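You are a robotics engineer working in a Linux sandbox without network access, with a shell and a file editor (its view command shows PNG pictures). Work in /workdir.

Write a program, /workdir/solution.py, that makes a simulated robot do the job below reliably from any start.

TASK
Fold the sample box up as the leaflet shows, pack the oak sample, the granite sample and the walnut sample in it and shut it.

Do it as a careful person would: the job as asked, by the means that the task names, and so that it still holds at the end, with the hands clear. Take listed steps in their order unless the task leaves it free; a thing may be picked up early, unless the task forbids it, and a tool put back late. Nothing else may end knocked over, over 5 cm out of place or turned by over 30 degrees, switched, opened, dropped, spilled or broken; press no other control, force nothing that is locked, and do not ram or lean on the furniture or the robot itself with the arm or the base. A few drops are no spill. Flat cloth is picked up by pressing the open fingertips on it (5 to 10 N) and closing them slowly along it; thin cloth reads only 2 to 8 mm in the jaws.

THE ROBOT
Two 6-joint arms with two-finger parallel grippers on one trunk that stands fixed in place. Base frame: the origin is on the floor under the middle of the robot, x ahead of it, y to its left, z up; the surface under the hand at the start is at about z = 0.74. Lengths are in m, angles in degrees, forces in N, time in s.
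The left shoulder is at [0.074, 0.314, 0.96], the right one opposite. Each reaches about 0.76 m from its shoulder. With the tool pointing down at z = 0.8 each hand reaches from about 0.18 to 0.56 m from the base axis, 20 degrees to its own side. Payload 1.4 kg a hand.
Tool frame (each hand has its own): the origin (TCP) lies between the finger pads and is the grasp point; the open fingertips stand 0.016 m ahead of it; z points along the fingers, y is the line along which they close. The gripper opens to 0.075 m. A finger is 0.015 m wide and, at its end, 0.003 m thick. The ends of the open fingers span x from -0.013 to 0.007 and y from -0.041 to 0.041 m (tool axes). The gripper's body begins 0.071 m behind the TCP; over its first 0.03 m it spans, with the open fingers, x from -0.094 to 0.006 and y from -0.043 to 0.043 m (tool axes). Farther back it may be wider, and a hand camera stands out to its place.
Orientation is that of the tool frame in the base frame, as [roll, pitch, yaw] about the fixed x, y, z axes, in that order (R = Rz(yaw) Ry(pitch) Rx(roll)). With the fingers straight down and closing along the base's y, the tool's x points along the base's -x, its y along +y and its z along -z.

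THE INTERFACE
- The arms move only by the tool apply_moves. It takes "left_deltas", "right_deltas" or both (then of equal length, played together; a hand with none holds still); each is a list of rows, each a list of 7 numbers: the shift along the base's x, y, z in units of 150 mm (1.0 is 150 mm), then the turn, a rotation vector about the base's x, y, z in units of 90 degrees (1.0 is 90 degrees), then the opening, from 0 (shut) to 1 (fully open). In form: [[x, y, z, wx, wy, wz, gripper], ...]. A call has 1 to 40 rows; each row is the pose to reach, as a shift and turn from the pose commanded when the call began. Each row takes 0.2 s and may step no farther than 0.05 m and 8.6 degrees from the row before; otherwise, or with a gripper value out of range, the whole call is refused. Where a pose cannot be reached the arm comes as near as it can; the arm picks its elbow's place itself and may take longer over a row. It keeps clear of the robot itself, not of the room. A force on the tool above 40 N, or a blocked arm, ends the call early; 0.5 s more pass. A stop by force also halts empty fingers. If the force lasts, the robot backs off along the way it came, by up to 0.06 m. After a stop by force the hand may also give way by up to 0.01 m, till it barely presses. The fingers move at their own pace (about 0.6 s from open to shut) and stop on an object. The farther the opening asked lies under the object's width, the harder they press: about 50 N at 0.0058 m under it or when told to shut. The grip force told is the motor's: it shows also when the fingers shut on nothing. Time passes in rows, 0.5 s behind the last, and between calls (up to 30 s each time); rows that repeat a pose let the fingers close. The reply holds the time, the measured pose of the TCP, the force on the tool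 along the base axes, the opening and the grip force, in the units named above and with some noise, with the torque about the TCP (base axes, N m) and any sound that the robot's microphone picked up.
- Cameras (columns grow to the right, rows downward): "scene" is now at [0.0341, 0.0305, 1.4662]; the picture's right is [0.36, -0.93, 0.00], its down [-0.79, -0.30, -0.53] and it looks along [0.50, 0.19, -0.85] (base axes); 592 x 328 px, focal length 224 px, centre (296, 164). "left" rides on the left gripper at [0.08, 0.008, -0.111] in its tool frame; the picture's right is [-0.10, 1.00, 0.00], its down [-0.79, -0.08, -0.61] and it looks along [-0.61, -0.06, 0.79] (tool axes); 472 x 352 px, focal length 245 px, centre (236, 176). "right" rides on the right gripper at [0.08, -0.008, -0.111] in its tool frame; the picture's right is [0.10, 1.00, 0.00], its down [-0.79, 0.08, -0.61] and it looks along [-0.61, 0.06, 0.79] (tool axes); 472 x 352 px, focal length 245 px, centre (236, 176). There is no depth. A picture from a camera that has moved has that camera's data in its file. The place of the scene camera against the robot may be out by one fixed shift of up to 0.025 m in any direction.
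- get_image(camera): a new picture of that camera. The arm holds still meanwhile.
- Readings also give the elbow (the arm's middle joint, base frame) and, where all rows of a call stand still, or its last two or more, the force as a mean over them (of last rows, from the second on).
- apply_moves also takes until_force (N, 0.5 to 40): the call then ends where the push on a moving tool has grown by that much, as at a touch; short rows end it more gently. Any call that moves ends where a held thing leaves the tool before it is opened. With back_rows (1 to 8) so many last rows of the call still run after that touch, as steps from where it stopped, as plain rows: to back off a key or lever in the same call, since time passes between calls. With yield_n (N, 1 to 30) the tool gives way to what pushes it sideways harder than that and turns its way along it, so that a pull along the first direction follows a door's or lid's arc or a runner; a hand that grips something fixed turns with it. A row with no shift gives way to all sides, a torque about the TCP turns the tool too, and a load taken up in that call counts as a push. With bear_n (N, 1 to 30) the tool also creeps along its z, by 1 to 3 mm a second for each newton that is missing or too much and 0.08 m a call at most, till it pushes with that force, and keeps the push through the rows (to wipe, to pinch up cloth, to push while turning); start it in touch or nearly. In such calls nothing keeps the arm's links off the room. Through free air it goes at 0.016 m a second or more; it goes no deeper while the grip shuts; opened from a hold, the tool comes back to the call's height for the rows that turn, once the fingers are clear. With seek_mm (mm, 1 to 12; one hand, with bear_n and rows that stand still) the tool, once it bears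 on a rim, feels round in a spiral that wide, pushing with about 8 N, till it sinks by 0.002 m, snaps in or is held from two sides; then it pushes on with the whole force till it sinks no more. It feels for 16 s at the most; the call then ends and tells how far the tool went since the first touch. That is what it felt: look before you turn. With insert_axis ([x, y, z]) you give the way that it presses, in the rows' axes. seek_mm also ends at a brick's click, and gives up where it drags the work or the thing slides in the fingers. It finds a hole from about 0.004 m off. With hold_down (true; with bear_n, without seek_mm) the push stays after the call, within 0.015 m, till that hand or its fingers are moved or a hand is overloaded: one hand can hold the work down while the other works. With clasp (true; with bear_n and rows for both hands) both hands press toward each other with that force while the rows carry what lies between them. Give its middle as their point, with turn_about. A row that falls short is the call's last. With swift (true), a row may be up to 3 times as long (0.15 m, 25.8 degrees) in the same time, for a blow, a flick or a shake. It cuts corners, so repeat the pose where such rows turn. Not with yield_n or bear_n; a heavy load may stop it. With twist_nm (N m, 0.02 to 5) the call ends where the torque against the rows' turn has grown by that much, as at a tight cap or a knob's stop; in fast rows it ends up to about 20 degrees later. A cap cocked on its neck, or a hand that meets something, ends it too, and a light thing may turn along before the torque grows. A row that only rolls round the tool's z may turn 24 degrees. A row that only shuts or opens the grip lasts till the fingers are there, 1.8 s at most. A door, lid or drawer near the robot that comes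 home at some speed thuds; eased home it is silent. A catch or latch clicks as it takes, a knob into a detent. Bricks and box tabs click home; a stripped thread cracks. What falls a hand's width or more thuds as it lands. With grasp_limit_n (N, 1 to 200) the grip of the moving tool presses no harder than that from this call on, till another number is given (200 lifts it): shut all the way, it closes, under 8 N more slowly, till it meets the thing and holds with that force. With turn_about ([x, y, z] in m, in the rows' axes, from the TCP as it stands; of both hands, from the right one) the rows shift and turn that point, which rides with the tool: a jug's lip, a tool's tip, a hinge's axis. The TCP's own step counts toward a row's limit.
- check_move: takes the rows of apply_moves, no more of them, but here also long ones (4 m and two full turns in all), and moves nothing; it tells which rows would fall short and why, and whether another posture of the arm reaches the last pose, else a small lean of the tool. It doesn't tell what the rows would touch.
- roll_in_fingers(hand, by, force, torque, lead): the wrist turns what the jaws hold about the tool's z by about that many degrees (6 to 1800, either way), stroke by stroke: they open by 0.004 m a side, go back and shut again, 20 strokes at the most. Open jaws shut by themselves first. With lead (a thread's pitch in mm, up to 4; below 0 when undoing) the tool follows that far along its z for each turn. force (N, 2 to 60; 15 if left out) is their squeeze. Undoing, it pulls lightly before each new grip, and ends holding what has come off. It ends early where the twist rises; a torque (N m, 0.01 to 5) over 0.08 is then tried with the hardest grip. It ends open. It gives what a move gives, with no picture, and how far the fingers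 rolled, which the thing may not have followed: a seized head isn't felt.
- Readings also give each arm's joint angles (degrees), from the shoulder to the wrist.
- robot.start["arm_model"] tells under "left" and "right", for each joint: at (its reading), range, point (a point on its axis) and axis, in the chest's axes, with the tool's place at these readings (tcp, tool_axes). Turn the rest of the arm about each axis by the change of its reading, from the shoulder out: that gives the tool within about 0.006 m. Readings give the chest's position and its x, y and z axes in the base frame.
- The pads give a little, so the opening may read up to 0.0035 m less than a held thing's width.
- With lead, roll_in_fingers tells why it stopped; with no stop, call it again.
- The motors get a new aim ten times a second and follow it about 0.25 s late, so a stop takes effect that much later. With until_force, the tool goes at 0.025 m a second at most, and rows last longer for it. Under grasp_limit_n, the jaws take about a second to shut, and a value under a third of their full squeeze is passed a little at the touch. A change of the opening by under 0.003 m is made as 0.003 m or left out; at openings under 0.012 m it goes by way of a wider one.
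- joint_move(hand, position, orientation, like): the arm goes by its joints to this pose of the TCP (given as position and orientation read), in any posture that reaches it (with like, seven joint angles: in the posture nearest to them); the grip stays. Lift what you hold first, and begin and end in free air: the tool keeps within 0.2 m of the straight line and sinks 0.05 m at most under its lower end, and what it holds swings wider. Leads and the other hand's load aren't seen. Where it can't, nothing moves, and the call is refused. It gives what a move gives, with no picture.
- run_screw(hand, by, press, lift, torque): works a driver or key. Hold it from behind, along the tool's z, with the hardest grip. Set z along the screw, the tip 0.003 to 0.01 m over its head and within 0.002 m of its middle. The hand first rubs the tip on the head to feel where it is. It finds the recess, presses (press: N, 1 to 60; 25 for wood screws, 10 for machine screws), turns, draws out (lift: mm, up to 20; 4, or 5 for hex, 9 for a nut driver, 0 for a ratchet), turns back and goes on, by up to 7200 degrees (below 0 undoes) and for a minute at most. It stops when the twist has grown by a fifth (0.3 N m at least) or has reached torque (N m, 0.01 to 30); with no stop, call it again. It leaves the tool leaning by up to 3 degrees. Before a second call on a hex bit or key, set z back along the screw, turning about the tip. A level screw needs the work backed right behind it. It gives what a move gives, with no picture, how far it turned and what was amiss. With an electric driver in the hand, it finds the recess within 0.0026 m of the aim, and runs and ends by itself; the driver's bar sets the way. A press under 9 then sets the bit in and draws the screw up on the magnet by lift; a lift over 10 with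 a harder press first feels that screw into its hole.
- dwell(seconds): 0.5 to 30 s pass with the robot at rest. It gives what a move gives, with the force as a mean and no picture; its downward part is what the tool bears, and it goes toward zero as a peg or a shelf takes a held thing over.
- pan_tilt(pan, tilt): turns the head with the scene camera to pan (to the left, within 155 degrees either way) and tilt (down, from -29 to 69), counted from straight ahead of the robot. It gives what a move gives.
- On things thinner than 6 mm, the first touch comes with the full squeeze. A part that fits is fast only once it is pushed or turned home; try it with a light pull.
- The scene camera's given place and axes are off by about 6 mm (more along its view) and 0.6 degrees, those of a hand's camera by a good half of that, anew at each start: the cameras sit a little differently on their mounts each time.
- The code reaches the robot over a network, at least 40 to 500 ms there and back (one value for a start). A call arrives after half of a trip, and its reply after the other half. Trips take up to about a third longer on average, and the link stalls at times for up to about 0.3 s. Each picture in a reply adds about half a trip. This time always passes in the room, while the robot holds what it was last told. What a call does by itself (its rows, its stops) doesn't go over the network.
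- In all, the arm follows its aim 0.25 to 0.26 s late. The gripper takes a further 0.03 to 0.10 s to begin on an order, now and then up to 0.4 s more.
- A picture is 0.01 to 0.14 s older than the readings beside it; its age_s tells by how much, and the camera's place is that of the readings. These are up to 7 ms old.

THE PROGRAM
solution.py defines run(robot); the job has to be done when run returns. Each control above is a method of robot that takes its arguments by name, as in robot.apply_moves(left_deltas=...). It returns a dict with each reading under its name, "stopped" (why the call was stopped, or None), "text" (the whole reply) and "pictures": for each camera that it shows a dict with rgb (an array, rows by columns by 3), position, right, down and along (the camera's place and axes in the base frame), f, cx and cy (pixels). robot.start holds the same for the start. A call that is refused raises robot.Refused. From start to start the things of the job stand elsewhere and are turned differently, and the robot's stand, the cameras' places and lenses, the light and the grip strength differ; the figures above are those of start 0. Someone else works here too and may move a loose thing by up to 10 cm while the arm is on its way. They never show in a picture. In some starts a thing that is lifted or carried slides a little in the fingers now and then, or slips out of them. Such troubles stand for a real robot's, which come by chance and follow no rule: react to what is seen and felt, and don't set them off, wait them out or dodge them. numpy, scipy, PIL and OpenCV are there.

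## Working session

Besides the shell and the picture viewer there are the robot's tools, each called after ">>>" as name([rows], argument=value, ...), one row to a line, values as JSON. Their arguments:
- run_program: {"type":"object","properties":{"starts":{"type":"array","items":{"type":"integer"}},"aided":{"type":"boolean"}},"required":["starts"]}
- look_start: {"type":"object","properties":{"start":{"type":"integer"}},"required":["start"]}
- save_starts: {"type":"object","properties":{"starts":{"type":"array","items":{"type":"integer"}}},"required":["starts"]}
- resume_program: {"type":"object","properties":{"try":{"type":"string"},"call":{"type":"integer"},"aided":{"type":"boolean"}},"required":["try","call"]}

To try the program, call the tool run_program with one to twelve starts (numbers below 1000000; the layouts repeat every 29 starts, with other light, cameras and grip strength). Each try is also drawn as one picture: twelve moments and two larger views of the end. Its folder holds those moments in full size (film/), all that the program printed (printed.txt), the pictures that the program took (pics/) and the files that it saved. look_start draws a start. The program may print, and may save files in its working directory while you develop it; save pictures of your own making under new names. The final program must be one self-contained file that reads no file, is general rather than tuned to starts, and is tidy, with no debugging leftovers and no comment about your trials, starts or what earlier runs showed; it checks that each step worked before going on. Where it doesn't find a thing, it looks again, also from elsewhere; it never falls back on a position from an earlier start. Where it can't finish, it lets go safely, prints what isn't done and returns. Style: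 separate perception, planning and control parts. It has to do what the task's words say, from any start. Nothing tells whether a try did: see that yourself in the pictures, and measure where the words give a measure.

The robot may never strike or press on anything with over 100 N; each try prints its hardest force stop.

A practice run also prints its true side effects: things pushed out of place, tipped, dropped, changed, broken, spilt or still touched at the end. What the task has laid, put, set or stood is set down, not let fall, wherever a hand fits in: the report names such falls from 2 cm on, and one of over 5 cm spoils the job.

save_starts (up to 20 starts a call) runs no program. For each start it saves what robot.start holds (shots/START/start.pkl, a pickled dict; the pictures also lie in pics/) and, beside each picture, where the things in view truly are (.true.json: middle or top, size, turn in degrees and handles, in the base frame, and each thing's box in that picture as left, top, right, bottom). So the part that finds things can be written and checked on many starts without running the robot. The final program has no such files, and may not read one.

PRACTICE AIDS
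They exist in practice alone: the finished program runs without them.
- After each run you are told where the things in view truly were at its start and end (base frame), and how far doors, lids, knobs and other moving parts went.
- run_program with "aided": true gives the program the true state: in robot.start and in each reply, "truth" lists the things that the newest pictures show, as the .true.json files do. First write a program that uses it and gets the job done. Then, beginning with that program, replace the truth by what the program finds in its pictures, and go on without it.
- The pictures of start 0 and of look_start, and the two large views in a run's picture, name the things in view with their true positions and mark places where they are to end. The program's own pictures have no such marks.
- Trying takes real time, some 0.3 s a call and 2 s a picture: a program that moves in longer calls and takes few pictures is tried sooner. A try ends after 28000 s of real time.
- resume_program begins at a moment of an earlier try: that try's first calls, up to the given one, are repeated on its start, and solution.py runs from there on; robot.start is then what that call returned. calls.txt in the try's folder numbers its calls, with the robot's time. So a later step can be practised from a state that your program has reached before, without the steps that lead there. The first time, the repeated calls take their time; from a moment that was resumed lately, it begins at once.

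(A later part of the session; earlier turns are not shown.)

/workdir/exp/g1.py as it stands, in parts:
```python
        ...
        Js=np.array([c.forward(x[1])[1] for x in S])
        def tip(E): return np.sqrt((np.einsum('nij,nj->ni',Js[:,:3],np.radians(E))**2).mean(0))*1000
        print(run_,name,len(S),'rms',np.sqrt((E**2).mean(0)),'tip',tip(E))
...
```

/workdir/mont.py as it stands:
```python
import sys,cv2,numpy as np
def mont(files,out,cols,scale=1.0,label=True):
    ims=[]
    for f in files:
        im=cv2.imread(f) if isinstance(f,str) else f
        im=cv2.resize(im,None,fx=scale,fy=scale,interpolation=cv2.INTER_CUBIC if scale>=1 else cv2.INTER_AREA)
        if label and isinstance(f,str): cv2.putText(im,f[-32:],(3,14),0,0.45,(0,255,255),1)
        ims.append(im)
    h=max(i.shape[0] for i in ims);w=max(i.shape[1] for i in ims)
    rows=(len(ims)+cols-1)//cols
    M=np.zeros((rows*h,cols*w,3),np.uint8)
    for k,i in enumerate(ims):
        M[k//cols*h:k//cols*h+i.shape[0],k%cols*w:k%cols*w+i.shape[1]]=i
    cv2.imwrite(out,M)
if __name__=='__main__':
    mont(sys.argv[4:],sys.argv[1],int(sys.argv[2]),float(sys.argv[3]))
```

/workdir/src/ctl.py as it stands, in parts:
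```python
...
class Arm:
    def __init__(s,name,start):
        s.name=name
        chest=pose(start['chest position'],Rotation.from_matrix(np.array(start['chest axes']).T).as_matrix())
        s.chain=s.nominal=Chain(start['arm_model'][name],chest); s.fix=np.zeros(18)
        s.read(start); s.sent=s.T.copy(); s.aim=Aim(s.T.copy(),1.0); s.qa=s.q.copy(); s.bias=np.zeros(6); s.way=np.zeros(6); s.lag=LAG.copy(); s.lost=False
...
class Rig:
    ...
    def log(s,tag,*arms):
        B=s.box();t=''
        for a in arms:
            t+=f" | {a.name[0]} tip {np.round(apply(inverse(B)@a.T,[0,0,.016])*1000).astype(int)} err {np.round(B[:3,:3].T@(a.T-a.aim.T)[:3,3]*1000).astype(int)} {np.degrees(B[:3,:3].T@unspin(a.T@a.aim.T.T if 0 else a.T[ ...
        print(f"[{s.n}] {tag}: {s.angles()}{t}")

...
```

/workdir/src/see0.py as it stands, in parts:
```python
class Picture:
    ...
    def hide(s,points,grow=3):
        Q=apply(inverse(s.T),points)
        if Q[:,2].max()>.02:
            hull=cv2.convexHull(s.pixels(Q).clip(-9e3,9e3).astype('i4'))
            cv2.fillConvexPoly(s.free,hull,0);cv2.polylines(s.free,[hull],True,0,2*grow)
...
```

View /workdir/v/a.png

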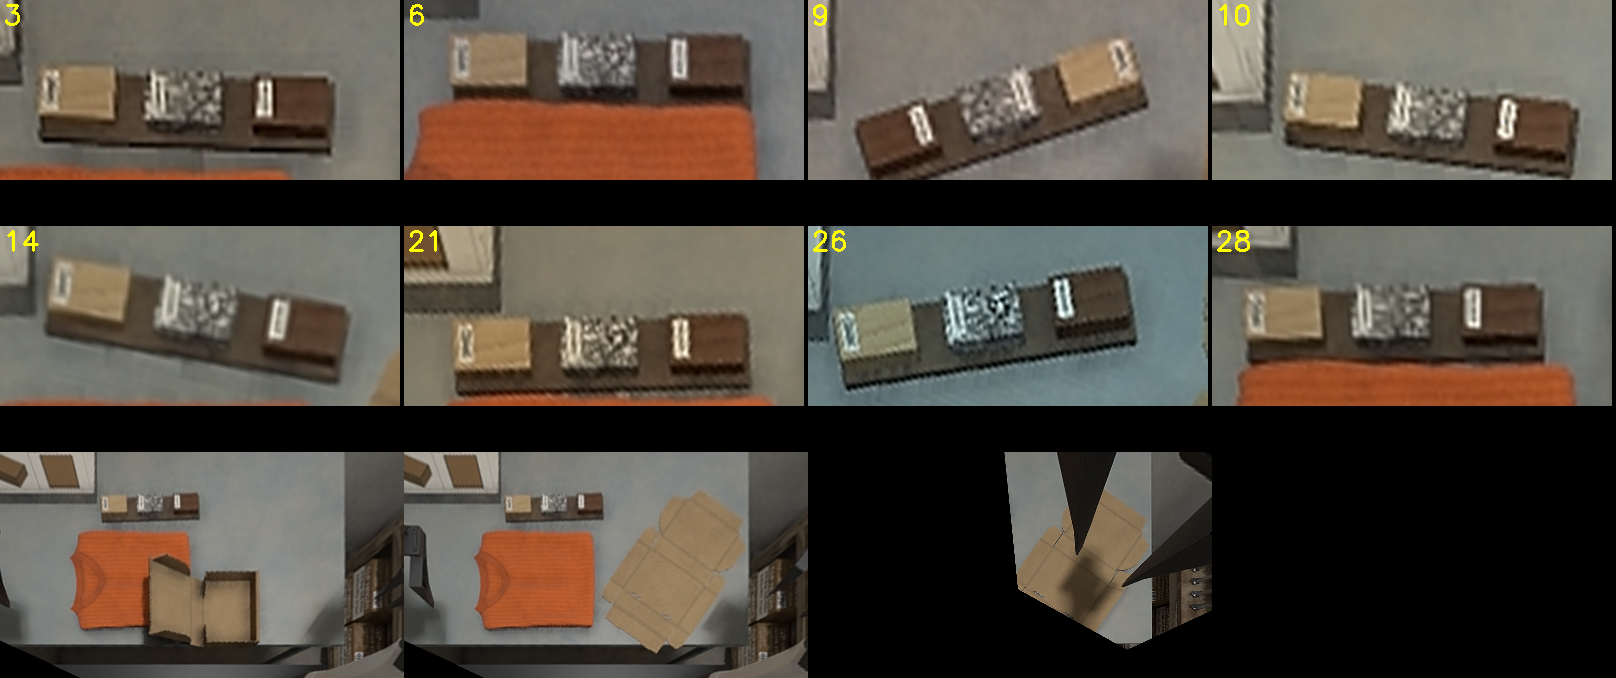

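```bash
mkdir -p /workdir/prog; cd /workdir/prog; cat > p1_geo.py <<'E'
"""Fold the sample box as its leaflet shows, pack the three samples in it and shut it.

Poses are 4 x 4 matrices in metres. Numbers written out are in millimetres, degrees and newtons.
The file has five parts: models, perception, planning, control and the job.
"""
import copy
import itertools
from collections import namedtuple

import cv2
import numpy as np
from scipy.ndimage import map_coordinates
from scipy.optimize import least_squares
from scipy.spatial.transform import Rotation

X, Y, Z = np.eye(3)
TABLE = 0.74


class Trouble(Exception):
    """A step cannot be done."""


# ---------------------------------------------------------------------------------------------
# Models: poses, the box, the samples, the hand and the arm
# ---------------------------------------------------------------------------------------------

def unit(v):
    return np.asarray(v, float) / np.linalg.norm(v)


def sin(deg):
    return np.sin(np.radians(deg))


def cos(deg):
    return np.cos(np.radians(deg))


def wrap(deg):
    return (deg + 180) % 360 - 180


def heading(v):
    return np.degrees(np.arctan2(v[1], v[0]))


def spin(vector):
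    return cv2.Rodrigues(np.asarray(vector, float))[0]


def unspin(R):
    return Rotation.from_matrix(R[:3, :3]).as_rotvec()


def pose(p=(0, 0, 0), R=np.eye(3)):
    T = np.eye(4)
    T[:3, :3], T[:3, 3] = R, p
    return T


def from_axes(p, axes):
    return pose(p, Rotation.from_matrix(np.array(axes).T).as_matrix())


def shift(x=0, y=0, z=0):
    return pose(np.array([x, y, z]) / 1000)


def turn(axis, deg, about=(0, 0, 0)):
    R, centre = spin(unit(axis) * np.radians(deg)), np.array(about) / 1000
    return pose(centre - R @ centre, R)


def nudge(x):
    """A small change of pose: three shifts and three turns."""
    return pose(np.asarray(x[:3]) / 1000, spin(np.radians(x[3:])))


def offset(T):
    return np.r_[T[:3, 3] * 1000, np.degrees(unspin(T))]


def inverse(T):
    return pose(-T[:3, :3].T @ T[:3, 3], T[:3, :3].T)


def apply(T, points):
    return np.asarray(points) @ T[:3, :3].T + T[:3, 3]


def blend(A, B, s):
    R = spin(s * unspin(B[:3, :3] @ A[:3, :3].T)) @ A[:3, :3]
    return pose(A[:3, 3] + s * (B[:3, 3] - A[:3, 3]), R)


def apart(A, B):
    """Distance and angle between two poses."""
    angle = np.degrees(np.linalg.norm(unspin(A[:3, :3] @ B[:3, :3].T)))
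    return 1000 * np.linalg.norm(A[:3, 3] - B[:3, 3]), angle


def up(T, height):
    return shift(z=height) @ T


def on_table(x, y, yaw=0, z=TABLE):
    return pose([x, y, z]) @ turn(Z, yaw)


# The box frame lies on the table under the middle of the floor: x from the front wall to the
# back wall, y toward side +1. Outlines are those of the flat blank. The floor and the back wall
# both turn about the crease between them, so that either of the two may lie on the table.
Panel = namedtuple('Panel', 'parent about axis outline')
Box = namedtuple('Box', 'pose angles')
CARD = 3
WALL = 49
BACK_CREASE = (76.5, 0, 1.5)


def make_panels():
    def mirrored(*half):
        return list(half) + [(x, -y) for x, y in half[::-1]]

    panels = {
        'floor': Panel(None, BACK_CREASE, Y, mirrored((-76.5, 101.5), (76.5, 101.5))),
        'front': Panel('floor', (-76.5, 0, 1.5), Y, mirrored((-125.6, 101), (-76.5, 101))),
        'top': Panel('front', (-125.6, 0, 1.5), Y, mirrored((-132.4, 98.5), (-125.6, 98.5))),
        'inner': Panel('top', (-132.4, 0, 1.5), Y, mirrored((-180.3, 96), (-132.4, 98.5))),
        'back': Panel(None, BACK_CREASE, -Y, mirrored((76.5, 100.5), (125.4, 100.5))),
        'lid': Panel('back', (125.4, 0, 1.5), -Y, mirrored((125.4, 97), (269.5, 97))),
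        'tuck': Panel('lid', (269.5, 0, 1.5), -Y, mirrored((269.5, 91), (310, 79.5)))}
    for s in (1, -1):
        def sided(*points):
            return [(x, s * y) for x, y in points][::s]

        panels['side', s] = Panel('floor', (0, s * 101.5, 1.5), s * X, sided(
            (-73.2, 150.5), (73.2, 150.5), (73.2, 101.5), (-73.2, 101.5)))
        panels['front ear', s] = Panel(('side', s), (-73.2, 0, 1.5), Y, sided(
            (-133, 103), (-133, 139.5), (-114, 148.7), (-73.2, 148.7), (-73.2, 103)))
        panels['back ear', s] = Panel(('side', s), (73.2, 0, 1.5), -Y, sided(
            (73.2, 148), (111, 148), (130, 138.5), (130, 103), (73.2, 103)))
        panels['wing', s] = Panel('lid', (0, s * 97, 1.5), s * X, sided(
            (131, 97), (137, 111), (149, 123), (173, 137.3), (246, 137.3), (263, 97)))
    return panels


def lineage(name):
    return [] if name is None else [name] + lineage(PANELS[name].parent)


PANELS = make_panels()
NAMES = list(PANELS)
MOVES_WITH = np.array([[hinge in lineage(name) for hinge in NAMES] for name in NAMES])
OUTLINES = [np.c_[p.outline, [CARD / 2] * len(p.outline)] / 1000 for p in PANELS.values()]


def bent(box, angles):
    return Box(box.pose, {**box.angles, **angles})


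def frames(box):
    """For each panel, the pose that takes its points from the flat blank to where they are."""
    out = {None: box.pose}
    for name, p in PANELS.items():
        out[name] = out[p.parent] @ turn(p.axis, box.angles.get(name, 0), p.about)
    return np.array([out[name] for name in NAMES])


def frame(box, name):
    return frames(box)[NAMES.index(name)]


def corners(box):
    return [apply(T, outline) for T, outline in zip(frames(box), OUTLINES)]


# A sample's frame lies under its middle, with x along its length and toward its label.
Sample = namedtuple('Sample', 'pose score')
SAMPLES = ('oak', 'granite', 'walnut')
SAMPLE_SIZE = (75, 50, 19)
BOARD = 9

DOWN = pose(R=np.diag([-1., 1, -1]))
TIP = 16
OPEN = 75
FINGER_ENDS = np.array([[5.4, 39.2, TIP], [5.4, -39.2, TIP]]) / 1000
# Outer corners of the camera and of the gripper's body, in the tool frame.
BULK = np.array([(x, s * y, z) for s in (1, -1) for x, y, z in
                 ((97, 29, -98), (111, 29, -116), (12, 55, -71), (-94, 55, -71))]) / 1000


def hand_hulls(T, width):
    """Convex pieces that cover the fingers and the gripper's body."""
    slices = [(TIP, -5, 3), (0, -20, 6), (-52, -66, 22), (-72, -84, 22)]
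    parts = [[(x, s * (width / 2 + y), z) for z, back, thick in piece for x in (7, back)
              for y in (0, thick)] for s in (1, -1) for piece in (slices[:2], slices[1:])]
    parts.append(list(itertools.product((-94, 12), (-62, 62), (-69, -100))))
    return [apply(T, np.array(part) / 1000) for part in parts]


def link_hulls(T, joints):
    """Convex pieces that cover the links and the hand's camera."""
    cube = np.array(list(itertools.product((-0.04, 0.04), repeat=3)))
    ends = [*joints[1:5], apply(T, [-0.044, 0, -0.1]), apply(T, [0.07, 0, -0.13])]
    return [np.r_[a + cube, b + cube] for a, b in zip(ends, ends[1:])]


JOINTS = [0, 1, 3, 4, 5, 6]


class Chain:
    """Kinematics of one arm, in the base frame; joint angles are in radians."""

    def __init__(self, model, chest):
        self.at = np.radians(model['at'])[JOINTS]
        self.range = np.radians(model['range'])[JOINTS]
        self.point = apply(chest, np.array(model['point'])[JOINTS])
        self.axis = np.array([chest[:3, :3] @ unit(a) for a in np.array(model['axis'])[JOINTS]])
        self.tool = chest @ from_axes(model['tcp'], model['tool_axes'])

    def corrected(self, x):
        """The same arm with offsets x[:6] in its joints and x[6:12] in its stand."""
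        stand = pose(self.point[0]) @ nudge(x[6:12]) @ pose(-self.point[0])
        chain = copy.copy(self)
        chain.at = self.at - np.radians(x[:6])
        chain.point = apply(stand, self.point)
        chain.axis = self.axis @ stand[:3, :3].T
        chain.tool = stand @ self.tool
        return chain

    def forward(self, q):
        """The tool's pose, its Jacobian and the places of the joints."""
        R, t, points, axes = np.eye(3), np.zeros(3), np.empty((6, 3)), np.empty((6, 3))
        for i in range(6):
            points[i], axes[i] = R @ self.point[i] + t, R @ self.axis[i]
            Ri = spin(self.axis[i] * (q[i] - self.at[i]))
            t, R = t + R @ (self.point[i] - Ri @ self.point[i]), R @ Ri
        T = pose(t, R) @ self.tool
        return T, np.r_[np.cross(axes, T[:3, 3] - points).T, axes.T], points

    def solve(self, T, q, margin=0.0):
        """Joint angles near q for the pose T, and whether they reach it."""
        weight = np.array([1, 1, 1, 0.2, 0.2, 0.2])
        for _ in range(40):
            now, J, _ = self.forward(q)
            miss = weight * np.r_[T[:3, 3] - now[:3, 3], unspin(T[:3, :3] @ now[:3, :3].T)]
            if np.linalg.norm(miss) < 1e-4:
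                break
            J = weight[:, None] * J
            step = np.linalg.solve(J.T @ J + 1e-4 * np.eye(6), J.T @ miss)
            step *= 0.35 / max(np.abs(step).max(), 0.35)
            q = np.clip(q + step, self.range[:, 0] + margin, self.range[:, 1] - margin)
        return q, np.linalg.norm(miss) < 0.002

    def search(self, T, q, margin=0.0):
        """As solve, but also from other postures."""
        facing = heading(T[:3, 3] - 0.2 * T[:3, 2] - self.point[0])
        postures = ([20, 80, 70, 90, 0], [50, 60, 10, 90, 0], [20, 100, 40, 50, -60],
                    [20, 100, 40, 130, 60])
        for seed in [q] + [np.radians([facing, *rest]) for rest in postures]:
            q, reached = self.solve(T, seed, margin)
            if reached:
                break
        return q, reached

    def bearing(self, T):
        return heading(T[:3, 3] - self.point[0])

    def inward(self, T):
        """The level direction from a pose to the shoulder."""
        return unit((self.point[0] - T[:3, 3]) * [1, 1, 0])

    def spans(self, T):
        """A quick test of whether the wrist is near enough to the shoulder."""
        wrist = apply(T, [-0.044, 0, -0.24]) - self.point[0]
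        return np.hypot(np.hypot(*wrist[:2]) - 0.02, wrist[2] - 0.041) < 0.506

    def follows(self, poses, q):
        """Whether the arm can go through these poses without changing its posture."""
        if not all(self.spans(T) for T in poses):
            return False
        q, reached = self.search(poses[0], q, 0.05)
        for T in poses[1:]:
            if reached:
                q, reached = self.solve(T, q, 0.05)
        return reached


E
cat > p2_see.py <<'E'
# ---------------------------------------------------------------------------------------------
# Perception
# ---------------------------------------------------------------------------------------------

class Picture:
    """A picture with its camera, its colours measured against grey, and what the arms hide."""

    def __init__(self, shot, grey=None):
        self.f, self.centre = shot['f'], np.array([shot['cx'], shot['cy']]) - 0.5
        self.T = from_axes(shot['position'], [shot['right'], shot['down'], shot['along']])
        self.spread = np.array([1.2] * 3 + [0.2] * 3)
        rgb = cv2.GaussianBlur(shot['rgb'].astype('f4'), (0, 0), 0.7) + 3
        self.light = np.log(rgb.mean(2))
        colour = np.log(rgb[..., :1] / rgb[..., 1:])
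        if grey is None:
            bright = colour[self.light > np.percentile(self.light, 40)]
            low, high = np.percentile(bright[:, 1], [10, 35])
            grey = bright[(bright[:, 1] >= low) & (bright[:, 1] <= high)].mean(0)
        self.grey = grey
        self.red, self.warm = (colour - grey).transpose(2, 0, 1).copy()
        self.brown = np.maximum(self.warm - 4 * np.maximum(self.red - 0.45, 0), -0.1)
        self.free = np.ones_like(self.light)

    def pixels(self, points):
        """Pixels of points given in the camera's frame."""
        return points[..., :2] / np.maximum(points[..., 2:], 0.01) * self.f + self.centre

    def rays(self, pixels):
        return np.c_[(pixels - self.centre) / self.f, np.ones(len(pixels))]

    def cover(self, image, points, value, grow=0):
        """Paints the convex hull of points of the base frame into an image of this size."""
        points = apply(inverse(self.T), points)
        if points[:, 2].max() > 0.02:
            hull = cv2.convexHull(np.round(self.pixels(points).clip(-9e3, 9e3)).astype('i4'))
            cv2.fillConvexPoly(image, hull, value)
            if grow:
                cv2.polylines(image, [hull], True, value, 2 * grow)

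    def card(self):
        """1 where the colour is that of card, -1 where it is not, 0 where the view is barred."""
        return np.clip((self.brown - 0.26) / 0.12, -1, 1) * self.free

    def overhead(self, image, xs, ys, z=TABLE):
        """An image of this size resampled on a level grid; 0 outside the view."""
        grid = np.stack([*np.meshgrid(xs, ys, indexing='ij'), np.full((len(xs), len(ys)), z)], -1)
        at = self.pixels(apply(inverse(self.T), grid)).clip(-9e3, 9e3).astype('f4')
        return cv2.remap(image.astype('f4'), at[..., 0], at[..., 1], cv2.INTER_LINEAR)


def read(image, pixels):
    return map_coordinates(image, [pixels[..., 1], pixels[..., 0]], order=1, mode='nearest')


def span(middle, half, step):
    return middle + step * np.arange(-round(half / step), round(half / step) + 1)


# --- the bench ---

Bench = namedtuple('Bench', 'front right shirt')


def find_bench(picture):
    """The x of the table's front edge, the y of its right edge and of the shirt's right edge."""
    step = 0.004
    xs, ys = span(0.45, 0.4, step), span(-0.15, 0.65, step)
    orange = picture.overhead((picture.red > 0.55) * picture.free, xs, ys, TABLE + 0.015) > 0.5
    count, labels, stats, _ = cv2.connectedComponentsWithStats(orange.astype('u1'))
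    if count < 2 or stats[1:, 4].max() * step ** 2 < 0.02:
        return None
    rows, columns = np.nonzero(labels == 1 + stats[1:, 4].argmax())
    shirt, near = ys[int(np.percentile(columns, 1))], int(np.percentile(rows, 1))
    light, warm, free = (picture.overhead(image, xs, ys)
                         for image in (picture.light, picture.warm, picture.free))
    bare = (free > 0.99) & (warm < 0.2)

    def drops(axis):
        """For each line of the grid, the share of it along which bare table meets the dark."""
        def beside(image, by):
            return np.roll(image, -by, axis)

        known = beside(bare, 2) & (beside(free, -2) > 0.99)
        darker = known & (beside(light, 2) - beside(light, -2) > 0.15)
        return darker.sum(1 - axis) * step, known.sum(1 - axis) * step

    def first_edge(axis, start):
        dark, known = drops(axis)
        lines = np.nonzero((dark > 0.12) & (dark > 0.35 * known))[0]
        lines = lines[(lines < start) & (lines > 3)]
        return int(np.median(lines[lines > lines.max() - 5])) if len(lines) else None

    front, right = first_edge(0, near + 3), first_edge(1, np.searchsorted(ys, shirt - 0.3))
    return None if front is None or right is None else Bench(xs[front], ys[right], shirt)


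# --- the box ---

def make_rim():
    """Points along all edges of the panels: place, direction and panel. A crease comes once."""
    rows = []
    for i, (name, panel) in enumerate(PANELS.items()):
        points = OUTLINES[i] * 1000
        creases = [p for p in PANELS.values() if p.parent == name]
        for a, b in zip(points, np.roll(points, -1, 0)):
            if not any(np.abs(np.cross([a - p.about, b - p.about], p.axis)).max() < 0.2
                       for p in creases):
                count = int(np.linalg.norm(b - a) // 5)
                rows += [[*(a + (b - a) * (k + 0.5) / count) / 1000, *unit(b - a), i]
                         for k in range(count)]
    rows = np.array(rows)
    return rows[:, :3] * [1, 1, 0], rows[:, 3:6], rows[:, 6].astype(int)


RIM_POINT, RIM_WAY, RIM_PANEL = make_rim()
Edges = namedtuple('Edges', 'pixel normal point panel bare')
Fit = namedtuple('Fit', 'box cameras doubt found share')


def depths(placed, rays):
    """How far along each ray each panel lies; infinite where the ray misses it."""
    out = np.full((len(placed), len(rays)), np.inf)
    for i, T in enumerate(placed):
        origin, ways = -T[:3, 3] @ T[:3, :3], rays @ T[:3, :3]
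        t = (CARD / 2000 - origin[2]) / np.where(np.abs(ways[:, 2]) < 1e-9, 1e-9, ways[:, 2])
        hit = (origin + t[:, None] * ways)[:, None] - OUTLINES[i]
        side = np.roll(OUTLINES[i], -1, 0) - OUTLINES[i]
        inside = (hit[..., 0] * side[:, 1] >= hit[..., 1] * side[:, 0]).all(1) & (t > 0)
        out[i, inside] = t[inside]
    return out


def visible_edges(picture, placed, panels):
    """The rim points of the chosen panels that stand out against what lies behind them.

    The panels' frames are given in the camera's frame.
    """
    chosen = panels[RIM_PANEL]
    panel = RIM_PANEL[chosen]
    R = placed[panel, :3, :3]
    point = np.einsum('nij,nj->ni', R, RIM_POINT[chosen]) + placed[panel, :3, 3]
    way, face = np.einsum('nij,nj->ni', R, RIM_WAY[chosen]), R[:, :, 2]
    across = np.cross(point, way)
    across *= np.where((across * np.cross(face, way)).sum(1) < 0, -1, 1)[:, None]
    point = point + face * np.where((across * face).sum(1) > 0, 0.003, 0.0007)[:, None]
    normal = across[:, :2] / np.linalg.norm(across[:, :2], axis=1)[:, None]
    pixel = picture.pixels(point)
    ok = (point[:, 2] > 0.03) & (np.abs(pixel - picture.centre) < picture.centre - 5).all(1)
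    ok &= read(picture.free, pixel) > 0.99
    pixel, normal, point, panel = pixel[ok], normal[ok], point[ok], panel[ok]
    before, behind = depths(placed, point), depths(placed, picture.rays(pixel + 4 * normal))
    before[panel, np.arange(len(panel))] = np.inf
    ok = (before.min(0) > 0.985) & (np.abs(behind - point[:, 2]).min(0) > 0.008)
    return Edges(pixel[ok], normal[ok], point[ok], panel[ok], np.isinf(behind.min(0))[ok])


def contrast(picture, edges, steps):
    """How well an edge shows at so many pixels beside each point: 1 is just enough."""
    normal = edges.normal[:, None]
    at = edges.pixel[:, None] + steps[:, None] * normal
    inside, outside = at - 1.3 * normal, at + 1.3 * normal
    colour = (read(picture.brown, inside) - read(picture.brown, outside)) / 0.12
    shade = np.abs(read(picture.light, inside) - read(picture.light, outside)) / 0.1
    return np.where(edges.bare[:, None], colour, shade) * (read(picture.free, at) > 0.99)


def misses(picture, edges, reach):
    """How many pixels beside each point the edge is seen, and whether one is seen."""
    steps = np.arange(-reach - 0.5, reach + 0.6, 0.5)
    strength = contrast(picture, edges, steps)
    best = (np.minimum(strength, 4) * (1 - 0.4 * (steps / reach) ** 2)).argmax(1)
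    best = np.clip(best, 1, len(steps) - 2)
    a, b, c = (strength[np.arange(len(best)), best + k] for k in (-1, 0, 1))
    fraction = np.clip(0.5 * (a - c) / np.minimum(a - 2 * b + c, -1e-6), -1.5, 1.5)
    return steps[best] + 0.5 * fraction, (b > 1) & (a > 0) & (c > 0)


def fit_edges(pictures, box, loose, slack, reaches, panels=np.ones(len(NAMES), bool)):
    """Fits the box's pose, its angles and the cameras to the edges seen.

    slack tells how far the pose may be out, loose the same for the angles that may be.
    """
    first_camera = 6 + len(NAMES)
    spread = np.r_[slack, [loose.get(name, 1e-3) for name in NAMES],
                   np.ravel([p.spread for p in pictures])]
    x = np.zeros(len(spread))

    def unpack():
        angles = {name: box.angles.get(name, 0) + d for name, d in zip(NAMES, x[6:])}
        cameras = [p.T @ nudge(d) for p, d in zip(pictures, x[first_camera:].reshape(-1, 6))]
        return Box(box.pose @ nudge(x[:6]), angles), cameras

    for reach in reaches:
        now, cameras = unpack()
        rows, wanted, trust, tried = [], [], [], 0
        for j, (picture, camera) in enumerate(zip(pictures, cameras)):
            placed, root = inverse(camera) @ frames(now), inverse(camera) @ now.pose
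            edges = visible_edges(picture, placed, panels)
            miss, seen = misses(picture, edges, reach)
            P, n = edges.point, edges.normal
            g = np.c_[n, -(n * P[:, :2]).sum(1) / P[:, 2]] * picture.f / P[:, 2:]
            J = np.zeros((len(P), len(x)))
            J[:, :3] = g @ root[:3, :3] / 1000
            J[:, 3:6] = np.radians(np.cross(P - root[:3, 3], g) @ root[:3, :3])
            for i, (T, panel) in enumerate(zip(placed, PANELS.values())):
                moment = np.cross(P - apply(T, np.array(panel.about) / 1000), g)
                J[:, 6 + i] = np.radians(moment @ T[:3, :3] @ panel.axis) * MOVES_WITH[edges.panel, i]
            column = first_camera + 6 * j
            J[:, column:column + 6] = -np.c_[g / 1000, np.radians(np.cross(P, g))]
            rows.append(J[seen])
            wanted.append(miss[seen])
            trust.append(np.where(edges.bare, 1, 0.4)[seen])
            tried += len(P)
        J, miss, trust = map(np.concatenate, (rows, wanted, trust))
        change = np.zeros(len(x))
        for _ in range(6):
            left = miss - J @ change
            weight = trust / (1 + (left / max(0.5, reach / 5)) ** 2) / max(0.7, reach / 2) ** 2
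            H = J.T @ (weight[:, None] * J) + np.diag(spread ** -2.0)
            change = np.linalg.solve(H, J.T @ (weight * miss) - x / spread ** 2)
        x = x + change
    found = int((np.abs(left) < 1.2).sum())
    return Fit(*unpack(), np.linalg.inv(H), found, found / max(tried, 1))


def match_outline(pictures, box, reach, yaws, unsure={}):
    """Slides and turns the box's silhouette over the table to where card is seen.

    unsure gives the range of angles that are not known; what these panels sweep is left out.
    """
    step, half = 0.004, 0.36
    x, y = box.pose[:2, 3]
    xs, ys = span(x, half + reach / 1000, step), span(y, half + reach / 1000, step)
    seen = [p.overhead(p.card(), xs, ys) for p in pictures]
    moved = MOVES_WITH[:, [name in unsure for name in NAMES]].any(1)
    firm = list(itertools.compress(corners(box), ~moved))
    swept = [points for name, (low, high) in unsure.items() for angle in np.linspace(low, high, 5)
             for points in itertools.compress(corners(bent(box, {name: angle})), moved)]
    size = 2 * round(half / step) + 1
    moves = (xs - x)[size // 2:-(size // 2)]
    cost = 2000 * (moves[:, None] ** 2 + moves ** 2)

    def shadow(polygons, turned, eye):
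        image = np.zeros((size, size), 'u1')
        for points in polygons:
            rays = apply(turned, points) - eye
            ground = eye + rays * (TABLE - eye[2]) / np.minimum(rays[:, 2:], -0.02)
            cells = (ground[:, 1::-1] - [y, x]) / step + size // 2
            cv2.fillConvexPoly(image, np.round(cells * 16).astype('i4'), 1, shift=4)
        return image

    best = (-np.inf, box.pose)
    for yaw in yaws:
        turned, score = box.pose @ turn(Z, yaw) @ inverse(box.pose), -cost
        for picture, card in zip(pictures, seen):
            eye = picture.T[:3, 3]
            inside = shadow(firm, turned, eye)
            fringe = cv2.dilate(inside, np.ones((9, 9))) > inside | shadow(swept, turned, eye)
            score = score + cv2.matchTemplate(card, inside.astype('f4') - fringe, cv2.TM_CCORR)
        i, j = np.unravel_index(score.argmax(), score.shape)
        if score[i, j] > best[0]:
            best = (score[i, j], pose([moves[i], moves[j], 0]) @ turned @ box.pose)
    return Box(best[1], box.angles)


def agreement(pictures, box, hinge):
    """How well the panels that move with a hinge agree with the edges and the card seen."""
    placed, score = frames(box), 0
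    for picture in pictures:
        edges = visible_edges(picture, inverse(picture.T) @ placed,
                              MOVES_WITH[:, NAMES.index(hinge)])
        strength = contrast(picture, edges, np.arange(-1.5, 1.6, 0.75)).max(1, initial=0)
        score += (np.clip(strength, 0, 2) - 0.8).sum()
        covered = np.zeros_like(picture.light)
        for T, outline in zip(placed, OUTLINES):
            picture.cover(covered, apply(T, outline), 1)
        score += (covered * picture.card()).sum() / 25
    return score


def track_box(pictures, box, unsure={}, reach=60):
    """Finds the box anew near where it was, and the unsure angles within their ranges."""
    flat = [6, 6, 0.3, 0.1, 0.1, 2]
    firm = ~MOVES_WITH[:, [name in unsure for name in NAMES]].any(1)
    loose = {name: 1.5 for name in NAMES if abs(box.angles.get(name, 0)) > 8}
    box = match_outline(pictures, box, reach, span(0, reach / 4, 3), unsure)
    box = match_outline(pictures, box, 12, span(0, 2, 1), unsure)
    box = fit_edges(pictures, box, loose, flat, (8, 5, 3), firm).box
    for hinge, (low, high) in unsure.items():
        angles = np.arange(low, high + 1, 3 if hinge not in ('floor', 'back', 'lid') else 1.5)
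        scores = [agreement(pictures, bent(box, {hinge: angle}), hinge) for angle in angles]
        box = bent(box, {hinge: angles[np.argmax(scores)]})
    fit = fit_edges(pictures, box, {**loose, **dict.fromkeys(unsure, 6)}, flat, (4, 3, 2, 2))
    level = on_table(*fit.box.pose[:2, 3], heading(fit.box.pose[:, 0]))
    return fit._replace(box=Box(level, fit.box.angles))


def find_box(picture, angles, unsure={}):
    """Searches the whole table for the box."""
    box = Box(on_table(0.45, -0.2), angles)
    return match_outline([picture], box, 300, range(0, 360, 4), unsure)


# --- calibration ---

ARM_SPREAD = np.r_[0.7, 0.7, 1, 2.5, 2.5, 2.5, [5] * 3, [0.4] * 3, [3.5] * 3, [0.4] * 3]


def fit_camera(picture, box, reach):
    """Where a camera truly is, from its view of the box."""
    picture = copy.copy(picture)
    for slide, yaws in ((reach, span(0, 9, 3)), (12, span(0, 2, 1))):
        seen = match_outline([picture], box, slide, yaws)
        picture.T = box.pose @ inverse(seen.pose) @ picture.T
    picture.spread = np.array([20] * 3 + [4] * 3)
    return fit_edges([picture], box, {}, [1e-3] * 6, (20, 12, 8, 5, 3, 2, 2))


def find_finger_ends(pictures):
    """The pixels of the two open fingertips, which stay put while the background changes."""
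    image = np.exp(np.percentile([p.light for p in pictures], 70, axis=0)).astype('f4')
    half, zoom, ends = 20, 6, []
    for near in pictures[0].pixels(apply(inverse(pictures[0].mount), FINGER_ENDS)):
        window = np.array([[1 / zoom, 0, near[0] - half], [0, 1 / zoom, near[1] - half]])
        patch = cv2.warpAffine(image, window, (2 * half * zoom,) * 2,
                               flags=cv2.WARP_INVERSE_MAP | cv2.INTER_CUBIC)
        dark = patch < (np.median(patch[:6 * zoom]) + np.percentile(patch[-5 * zoom:], 15)) / 2
        labels = cv2.connectedComponents(dark.astype('u1'))[1]
        rows, columns = np.nonzero(labels == np.bincount(labels[-1], dark[-1]).argmax())
        end = columns[rows <= rows.min() + 2 * zoom].mean(), rows.min()
        ends.append(np.array(end) / zoom + near - half)
    return np.array(ends)


def calibrate_arm(chain, pictures, box, slack):
    """Offsets of the joints, the stand and the camera, from the hand's pictures of the box.

    Returns them with the box as the corrected arm sees it, or None if the pictures disagree.
    """
    views = []
    for picture in pictures:
        fit = fit_camera(picture, box, 80)
        if fit.found > 60 and fit.share > 0.5:
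            doubt = fit.doubt[-6:, -6:] + np.diag([0.7] * 3 + [0.15] * 3) ** 2
            views.append((picture, inverse(box.pose) @ fit.cameras[0],
                          np.linalg.cholesky(np.linalg.inv(doubt)).T))
    if len(views) < 5:
        return None
    ends, first = find_finger_ends(pictures), pictures[0]
    spread = np.r_[ARM_SPREAD, slack, slack, slack / 5]

    def placed(x):
        return box.pose @ nudge([x[18], x[19], 0, 0, 0, x[20]])

    def residuals(x):
        arm, mount = chain.corrected(x), nudge(x[12:18])
        cameras = [weight @ offset(inverse(arm.forward(p.q)[0] @ p.mount @ mount) @ placed(x) @ seen)
                   for p, seen, weight in views]
        fingers = first.pixels(apply(inverse(first.mount @ mount), FINGER_ENDS)) - ends
        return np.r_[np.ravel(cameras), fingers.ravel() / 0.4, x / spread]

    best = least_squares(residuals, np.zeros(21), loss='soft_l1', f_scale=2)
    errors = np.sqrt((best.fun[:6 * len(views)].reshape(-1, 6) ** 2).mean(1))
    if (errors < 2.5).sum() < max(5, 0.7 * len(views)):
        return None
    return best.x[:18], Box(placed(best.x), box.angles)


E
cd /workdir; cat > v/off.py <<'E'
"""offline helpers for stored films"""
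import pickle,glob,json,time,sys
for f in sorted(glob.glob('/workdir/prog/p[1-4]*.py')): exec(open(f).read())
from mont import mont
np.set_printoptions(precision=3,suppress=True,linewidth=170)
TRUE={'front':'front wall','top':'wall top','inner':'inner wall','back':'back wall','lid':'lid','tuck':'lid flap',**{(k,s):f"{'left' if s>0 else 'right'} {n}" for s in (1,-1) for k,n in (('side','side'),('front ear','front ear'),('back ear','back ear'),('wing','lid wing'))}}
def things(n):
    T={}
    for f in glob.glob(f'/workdir/shots/{n}/pics/*.true.json'):
        for t in json.load(open(f))['things']: T[t['name']]=t
    return T
def oldpic(e,grey=None):
    p=Picture(e['raw'],grey);p.T=e['T'];p.rgb=e['raw']['rgb']
    for nm,(T,w,J) in zip(('left','right'),e['hands']):
        for h in hand_hulls(T,w*1000)+([] if nm==e['cam'] else link_hulls(T,J)): p.cover(p.free,h,0,3)
    if e['cam']=='scene': p.spread=np.array([2]*3+[.2]*3)
    return p
def drawn(p,box,T=None,flip=True):
    im=p.rgb[...,::-1].copy();im=(255*(im/255.)**.8).astype('u1');im=cv2.resize(im,None,fx=2,fy=2)
    e=visible_edges(p,inverse(p.T if T is None else T)@frames(box),np.ones(len(NAMES),bool));d,ok=misses(p,e,2)
    for x,o,dd in zip(e.pixel,ok,d): cv2.circle(im,tuple(np.round(x*2+.5).astype(int)),2,(0,255,0) if o and abs(dd)<1.2 else (0,0,255),-1)
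    return im[::-1,::-1].copy() if im.shape[1]<1000 else im[:,120:1064].copy()
E
cat > v/t1.py <<'E'
exec(open('/workdir/v/off.py').read())
for n in range(29):
    s=pickle.load(open(f'shots/{n}/start.pkl','rb'));p=Picture(s['pictures']['scene']);T=things(n)
    chest=from_axes(s['chest position'],s['chest axes'])
    for a in ('left','right'):
        c=Chain(s['arm_model'][a],chest);H,_,J=c.forward(np.radians(s[a+'_joint angles'])[JOINTS])
        for h in hand_hulls(H,75)+link_hulls(H,J): p.cover(p.free,h,0,8)
    t=time.time();b=find_box(p,{});t=time.time()-t;bt=T['sample box'];sh=T.get('orange work t-shirt')
    be=find_bench(p)
    print(n,((b.pose[:2,3]-bt['centre'][:2])*1000).round(),round(wrap(heading(b.pose[:,0])-bt['yaw']-90)),be and np.round(be,3),sh and sh['centre'][:2],round(t,1))
E
PYTHONDONTWRITEBYTECODE=1 python3 -c "exec(open('v/t1.py').read())"
```

```text
0 [  2. 182.] 103 None [0.387, 0.223] 0.4
1 [16.  4.] 0 None [0.437, 0.073] 0.3
2 [-12. 197.] -64 None [0.437, 0.073] 0.3
3 [-5. 15.] 0 [ 0.182 -0.286  0.034] [0.337, 0.173] 0.3
4 [-17.  -6.] -2 None [0.387, 0.173] 0.3
5 [  0. -27.] 2 None None 0.3
6 [24.  3.] 1 [ 0.222 -0.286  0.022] [0.387, 0.173] 0.3
7 [ 52. 301.] -68 None None 0.3
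8 [-55. 283.] 114 None [0.337, 0.173] 0.3
9 [ 14. 307.] -85 None None 0.3
10 [-79. 306.] 109 None [0.337, 0.223] 0.3
11 [-10.   9.] -1 None [0.337, 0.073] 0.3
12 [-85. 371.] 115 None [0.337, 0.173] 0.3
13 [-55. 398.] 79 None [0.337, 0.073] 0.3
14 [ 4. -2.] 2 None None 0.3
15 [-60. 230.] 92 None [0.337, 0.123] 0.3
16 [-45. 372.] -69 None [0.387, 0.073] 0.3
17 [-12.   9.] 114 None [0.437, 0.223] 0.3
18 [-104.  295.] 131 None [0.387, 0.173] 0.3
19 [  5. 147.] -79 None None 0.3
20 [-4. 16.] -1 None None 0.3
21 [-119.  413.] 87 None [0.337, 0.073] 0.3
22 [-30. 303.] 133 [ 0.206 -0.27   0.082] [0.337, 0.223] 0.3
23 [19.  1.] -1 None None 0.3
24 [-31. 246.] -63 [ 0.186 -0.278  0.026] None 0.3
25 [-80. 338.] 86 None None 0.3
26 [-3. 26.] -2 None [0.337, 0.123] 0.3
27 [ -6. -15.] 3 None [0.337, 0.173] 0.3
28 [ 3. 15.] 2 None None 0.3
```

```bash
cd /workdir; cat > v/t2.py <<'E'
exec(open('/workdir/v/off.py').read())
ims=[]
for n in (0,3,7,9,13,21,24,26):
    s=pickle.load(open(f'shots/{n}/start.pkl','rb'));p=Picture(s['pictures']['scene']);T=things(n)
    chest=from_axes(s['chest position'],s['chest axes'])
    for a in ('left','right'):
        c=Chain(s['arm_model'][a],chest);H,_,J=c.forward(np.radians(s[a+'_joint angles'])[JOINTS])
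        for h in hand_hulls(H,75)+link_hulls(H,J): p.cover(p.free,h,0,8)
    at=lambda P:[round(float(read(i,p.pixels(apply(inverse(p.T),[P])))[0]),2) for i in (p.red,p.warm,p.light)]
    b=T['sample box'];B=on_table(*b['centre'][:2],b['yaw']+90)
    sh=T.get('orange work t-shirt',{'centre':[.37,.1,.75]})['centre']
    print(n,p.grey,'card',at(apply(B,[-.1,.06,0])),'shirt',at(sh),'table',at([.72,-.05,.74]))
    xs,ys=span(.45,.4,.004),span(-.15,.65,.004)
    l=p.overhead(p.light,xs,ys);o=np.dstack([(p.overhead(p.card(),xs,ys)+1)*127]*3)
    ims+=[o.astype('u1')[::-1,::-1].copy(),np.dstack([np.clip((l-3.3)*150,0,255)]*3).astype('u1')[::-1,::-1].copy()]
mont(ims,'v/a.png',4,1.1)
E
python3 v/t2.py
```

```text
0 [-0.033  0.006] card [0.22, 0.51, 3.95] shirt [0.67, 1.22, 4.66] table [0.02, -0.01, 4.16]
3 [0.033 0.115] card [0.19, 0.5, 4.18] shirt [0.72, 1.4, 4.53] table [0.0, 0.02, 4.78]
7 [-0.113 -0.136] card [0.18, 0.42, 4.78] shirt [0.68, 1.27, 4.79] table [0.07, 0.1, 4.78]
9 [0.048 0.096] card [0.19, 0.45, 4.48] shirt [0.7, 1.33, 4.69] table [0.01, 0.05, 4.89]
13 [0.067 0.172] card [0.15, 0.42, 4.89] shirt [0.69, 1.32, 4.69] table [-0.01, 0.01, 4.93]
21 [0.057 0.213] card [0.17, 0.4, 4.54] shirt [0.7, 1.36, 4.63] table [-0.01, -0.01, 4.79]
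24 [0.051 0.143] card [0.19, 0.43, 4.69] shirt [0.71, 1.37, 4.56] table [-0.0, 0.01, 4.78]
26 [-0.172 -0.198] card [0.2, 0.47, 4.47] shirt [0.71, 1.32, 4.57] table [0.01, 0.03, 4.83]
```

View /workdir/v/a.png

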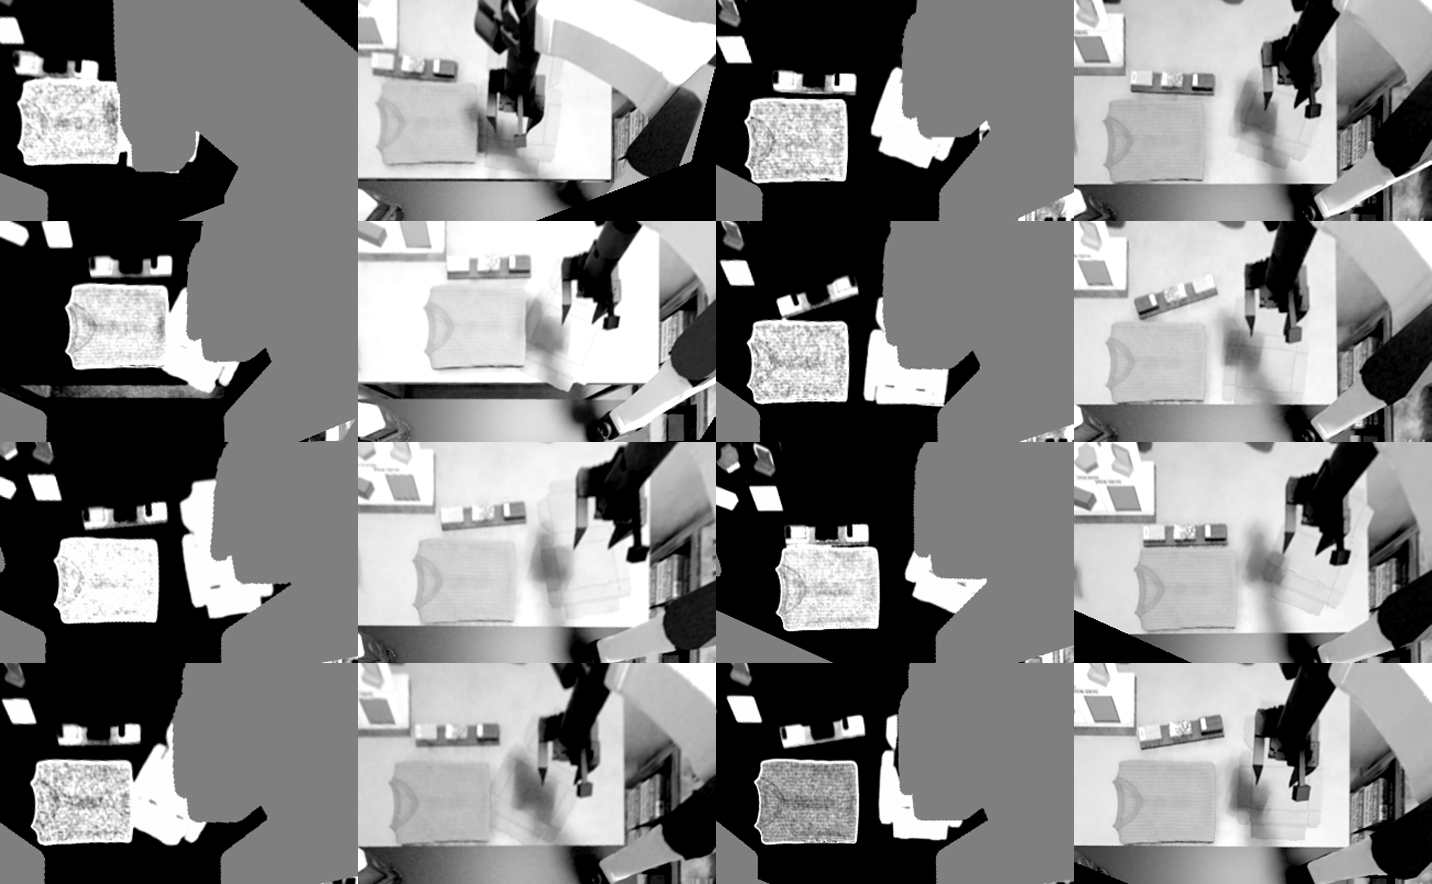

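```bash
cd /workdir; python3 - <<'P'
s=open('prog/p2_see.py').read()
s=s.replace("self.warm - 4 * np.maximum(self.red - 0.45, 0)","self.warm - 5.5 * np.maximum(self.red - 0.4, 0)").replace("picture.red > 0.55","picture.red > 0.5")
a=s.index("    def drops(axis):");b=s.index("# --- the box ---")
s=s[:a]+'''    def first_edge(axis, start, rows):
        """The first line of the grid below start along which bare table meets the dark."""
        def beside(image, by):
            return np.roll(image, -by, axis)[rows]

        known = beside(bare, 2) & (beside(free, -2) > 0.99)
        dark = (known & (beside(light, 2) - beside(light, -2) > 0.15)).sum(1 - axis)
        lines = np.nonzero((dark * step > 0.12) & (dark > 0.4 * known.sum(1 - axis)))[0]
        lines = lines[(lines < start) & (lines > 3)]
        return int(np.median(lines[lines > lines.max() - 5])) if len(lines) else None

    front = first_edge(0, near + 3, slice(None))
    right = first_edge(1, np.searchsorted(ys, shirt - 0.3), slice(near, None))
    return None if front is None or right is None else Bench(xs[front], ys[right], shirt)


'''+s[b:]
open('prog/p2_see.py','w').write(s)
P
cat > v/t3.py <<'E'
exec(open('/workdir/v/off.py').read())
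for r in sorted(glob.glob('runs/*/film.pkl')):
    if r[5:8] not in ('026','027','028','029','034','065'): continue
    for e in pickle.load(open(r,'rb')):
        if e['cam']=='scene':
            p=oldpic(e);T={t['name']:t for t in e['truth']};bt=T['sample box'];sh=T.get('orange work t-shirt')
            b=find_box(p,{});be=find_bench(p)
            print(r,((b.pose[:2,3]-bt['centre'][:2])*1000).round(),round(wrap(heading(b.pose[:,0])-bt['yaw']-90)),be and np.round(be,3),sh and np.array(sh['centre'][:2]*2)[[0,1,3]]-[.157,.637,.157]);break
E
python3 v/t3.py
cat > v/t4.py <<'E'
exec(open('/workdir/v/off.py').read())
rng=np.random.default_rng(0);ims=[]
def rng_of(k):
    n=k if isinstance(k,str) else k[0]
    return {'side':(0,110),'front ear':(-45,110),'back ear':(-45,110),'wing':(0,110),'tuck':(0,110),'back':(0,90),'lid':(0,95),'front':(0,95),'top':(0,100),'inner':(0,115)}[n]
for r in ('044','046','047','049','052','053','058','059','065'):
    A={};prev=None
    for e in pickle.load(open(f'runs/{r}_start2/film.pkl','rb')):
        T={t['name']:t for t in e['truth']};A.update({k:T['sample box '+n]['now'] for k,n in TRUE.items() if 'sample box '+n in T})
        if 'sample box' in T: bt=T['sample box']
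        if e['cam']!='right': continue
        p=oldpic(e,np.array([.01,.03]));B=on_table(*bt['centre'][:2],bt['yaw']+90)
        ch=[k for k in NAMES if k in A and (prev is None and abs(A[k])>10 and k[0]=='side' or prev is not None and abs(A[k]-prev.get(k,0))>6)];prev=dict(A)
        t=time.time();f=track_box([p],Box(B@nudge([*rng.normal(0,12,2),0,0,0,rng.normal(0,3)]),{**A,**{k:45 for k in ch}}),{k:rng_of(k) for k in ch});t=time.time()-t
        print(r,e['n'],offset(inverse(B)@f.box.pose)[[0,1,5]].round(1),f.found,round(f.share,2),{k:(round(A[k]),round(f.box.angles[k])) for k in A if k in ch or abs(A[k]-f.box.angles[k])>3},round(t,1))
        im=drawn(p,f.box,f.cameras[0]);cv2.putText(im,f"{r} {e['n']}",(3,30),0,1,(0,255,255),2);ims.append(im)
pickle.dump(ims,open('v/ims.pkl','wb'))
E
python3 v/t4.py
```

```text
runs/026_start15/film.pkl [ 0. -2.] 0 [ 0.19  -0.522 -0.038] None
runs/026_start26/film.pkl [-3. 26.] -2 [ 0.178 -0.498 -0.01 ] None
runs/026_start27/film.pkl [ -2. -19.] -1 [ 0.174 -0.494  0.002] None
runs/026_start4/film.pkl [-17.   2.] -2 [ 0.178 -0.474  0.018] None
runs/027_start2/film.pkl [  8. -19.] 0 [ 0.254 -0.59  -0.102] None
runs/028_start2/film.pkl [  8. -19.] 0 [ 0.254 -0.59  -0.102] [ 0.28  -0.564 -0.084]
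runs/029_start2/film.pkl [  8. -19.] 0 [ 0.254 -0.59  -0.102] [ 0.28  -0.564 -0.084]
runs/065_start2/film.pkl [5. 3.] -1 [ 0.254 -0.566 -0.078] [ 0.28  -0.564 -0.084]
047 123 [-55.3  -5.   -0.3] 101 0.3 {('side', 1): (91, 16), ('side', -1): (88, 106)} 0.3
047 135 [ 2.6 -8.6  0.4] 133 0.89 {('side', 1): (85, 0), ('front ear', 1): (90, -45)} 0.3
047 143 [ 2.2 -7.9  0.1] 148 0.88 {('front ear', -1): (89, 94)} 0.2
047 159 [-32.9 -46.    2.9] 41 0.28 {'front': (89, 97), 'top': (50, 93), 'inner': (36, 48), ('side', 1): (92, 0), ('side', -1): (89, 105)} 0.7
049 161 [ -3.6 -37.8   8. ] 35 0.25 {('side', 1): (92, 6), ('side', -1): (90, 108)} 0.3
052 186 [ 3.3 -6.5 -0.3] 127 0.7 {('side', 1): (92, 0), ('side', -1): (90, 93)} 0.3
053 188 [ 1.5 -9.8  0.2] 116 0.84 {('side', 1): (92, 0), ('side', -1): (90, 93)} 0.3
053 197 [ 0.8 -6.6 -0.2] 131 0.87 {('back ear', 1): (89, 87)} 0.2
053 205 [ 0.5 -5.4  0.4] 108 0.79 {('back ear', -1): (164, 89)} 0.2
058 221 [  4.9 -28.9   4.8] 54 0.32 {('side', 1): (92, 0), ('side', -1): (91, 113)} 0.3
058 232 [ 2.1 -6.2 -0.4] 120 0.83 {('wing', -1): (67, 71)} 0.2
058 243 [ 1.9 -6.1 -0.6] 124 0.81 {('wing', -1): (92, 94)} 0.2
059 253 [  5.9 -16.6   0.6] 117 0.71 {('side', 1): (92, 0), ('side', -1): (91, 95)} 0.3
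059 265 [ 2.8 -7.6 -0.2] 123 0.8 {('wing', 1): (65, 0)} 0.2
059 276 [ 0.7 -5.8 -0.7] 124 0.82 {('wing', 1): (93, 0)} 0.2
059 285 [ 1.1 -5.6 -0.6] 123 0.81 {'tuck': (23, 23)} 0.2
059 296 [ 1.3 -6.1 -0.6] 125 0.84 {'tuck': (63, 63)} 0.2
059 309 [ 1.1 -6.7 -0.4] 123 0.82 {'tuck': (104, 106)} 0.2
065 58 [ 3.8  6.9 -0. ] 154 0.82 {('side', -1): (20, 10)} 0.2
065 69 [ 4.4  4.6 -0.5] 159 0.86 {('side', -1): (39, 41)} 0.2
```

```bash
cd /workdir; python3 - <<'P'
import pickle
from mont import mont
ims=pickle.load(open('v/ims.pkl','rb'))
mont([ims[i] for i in (0,1,3,4,5,9,14,17,18)],'v/a.png',3,.55)
P
```

```text
(no output)
```

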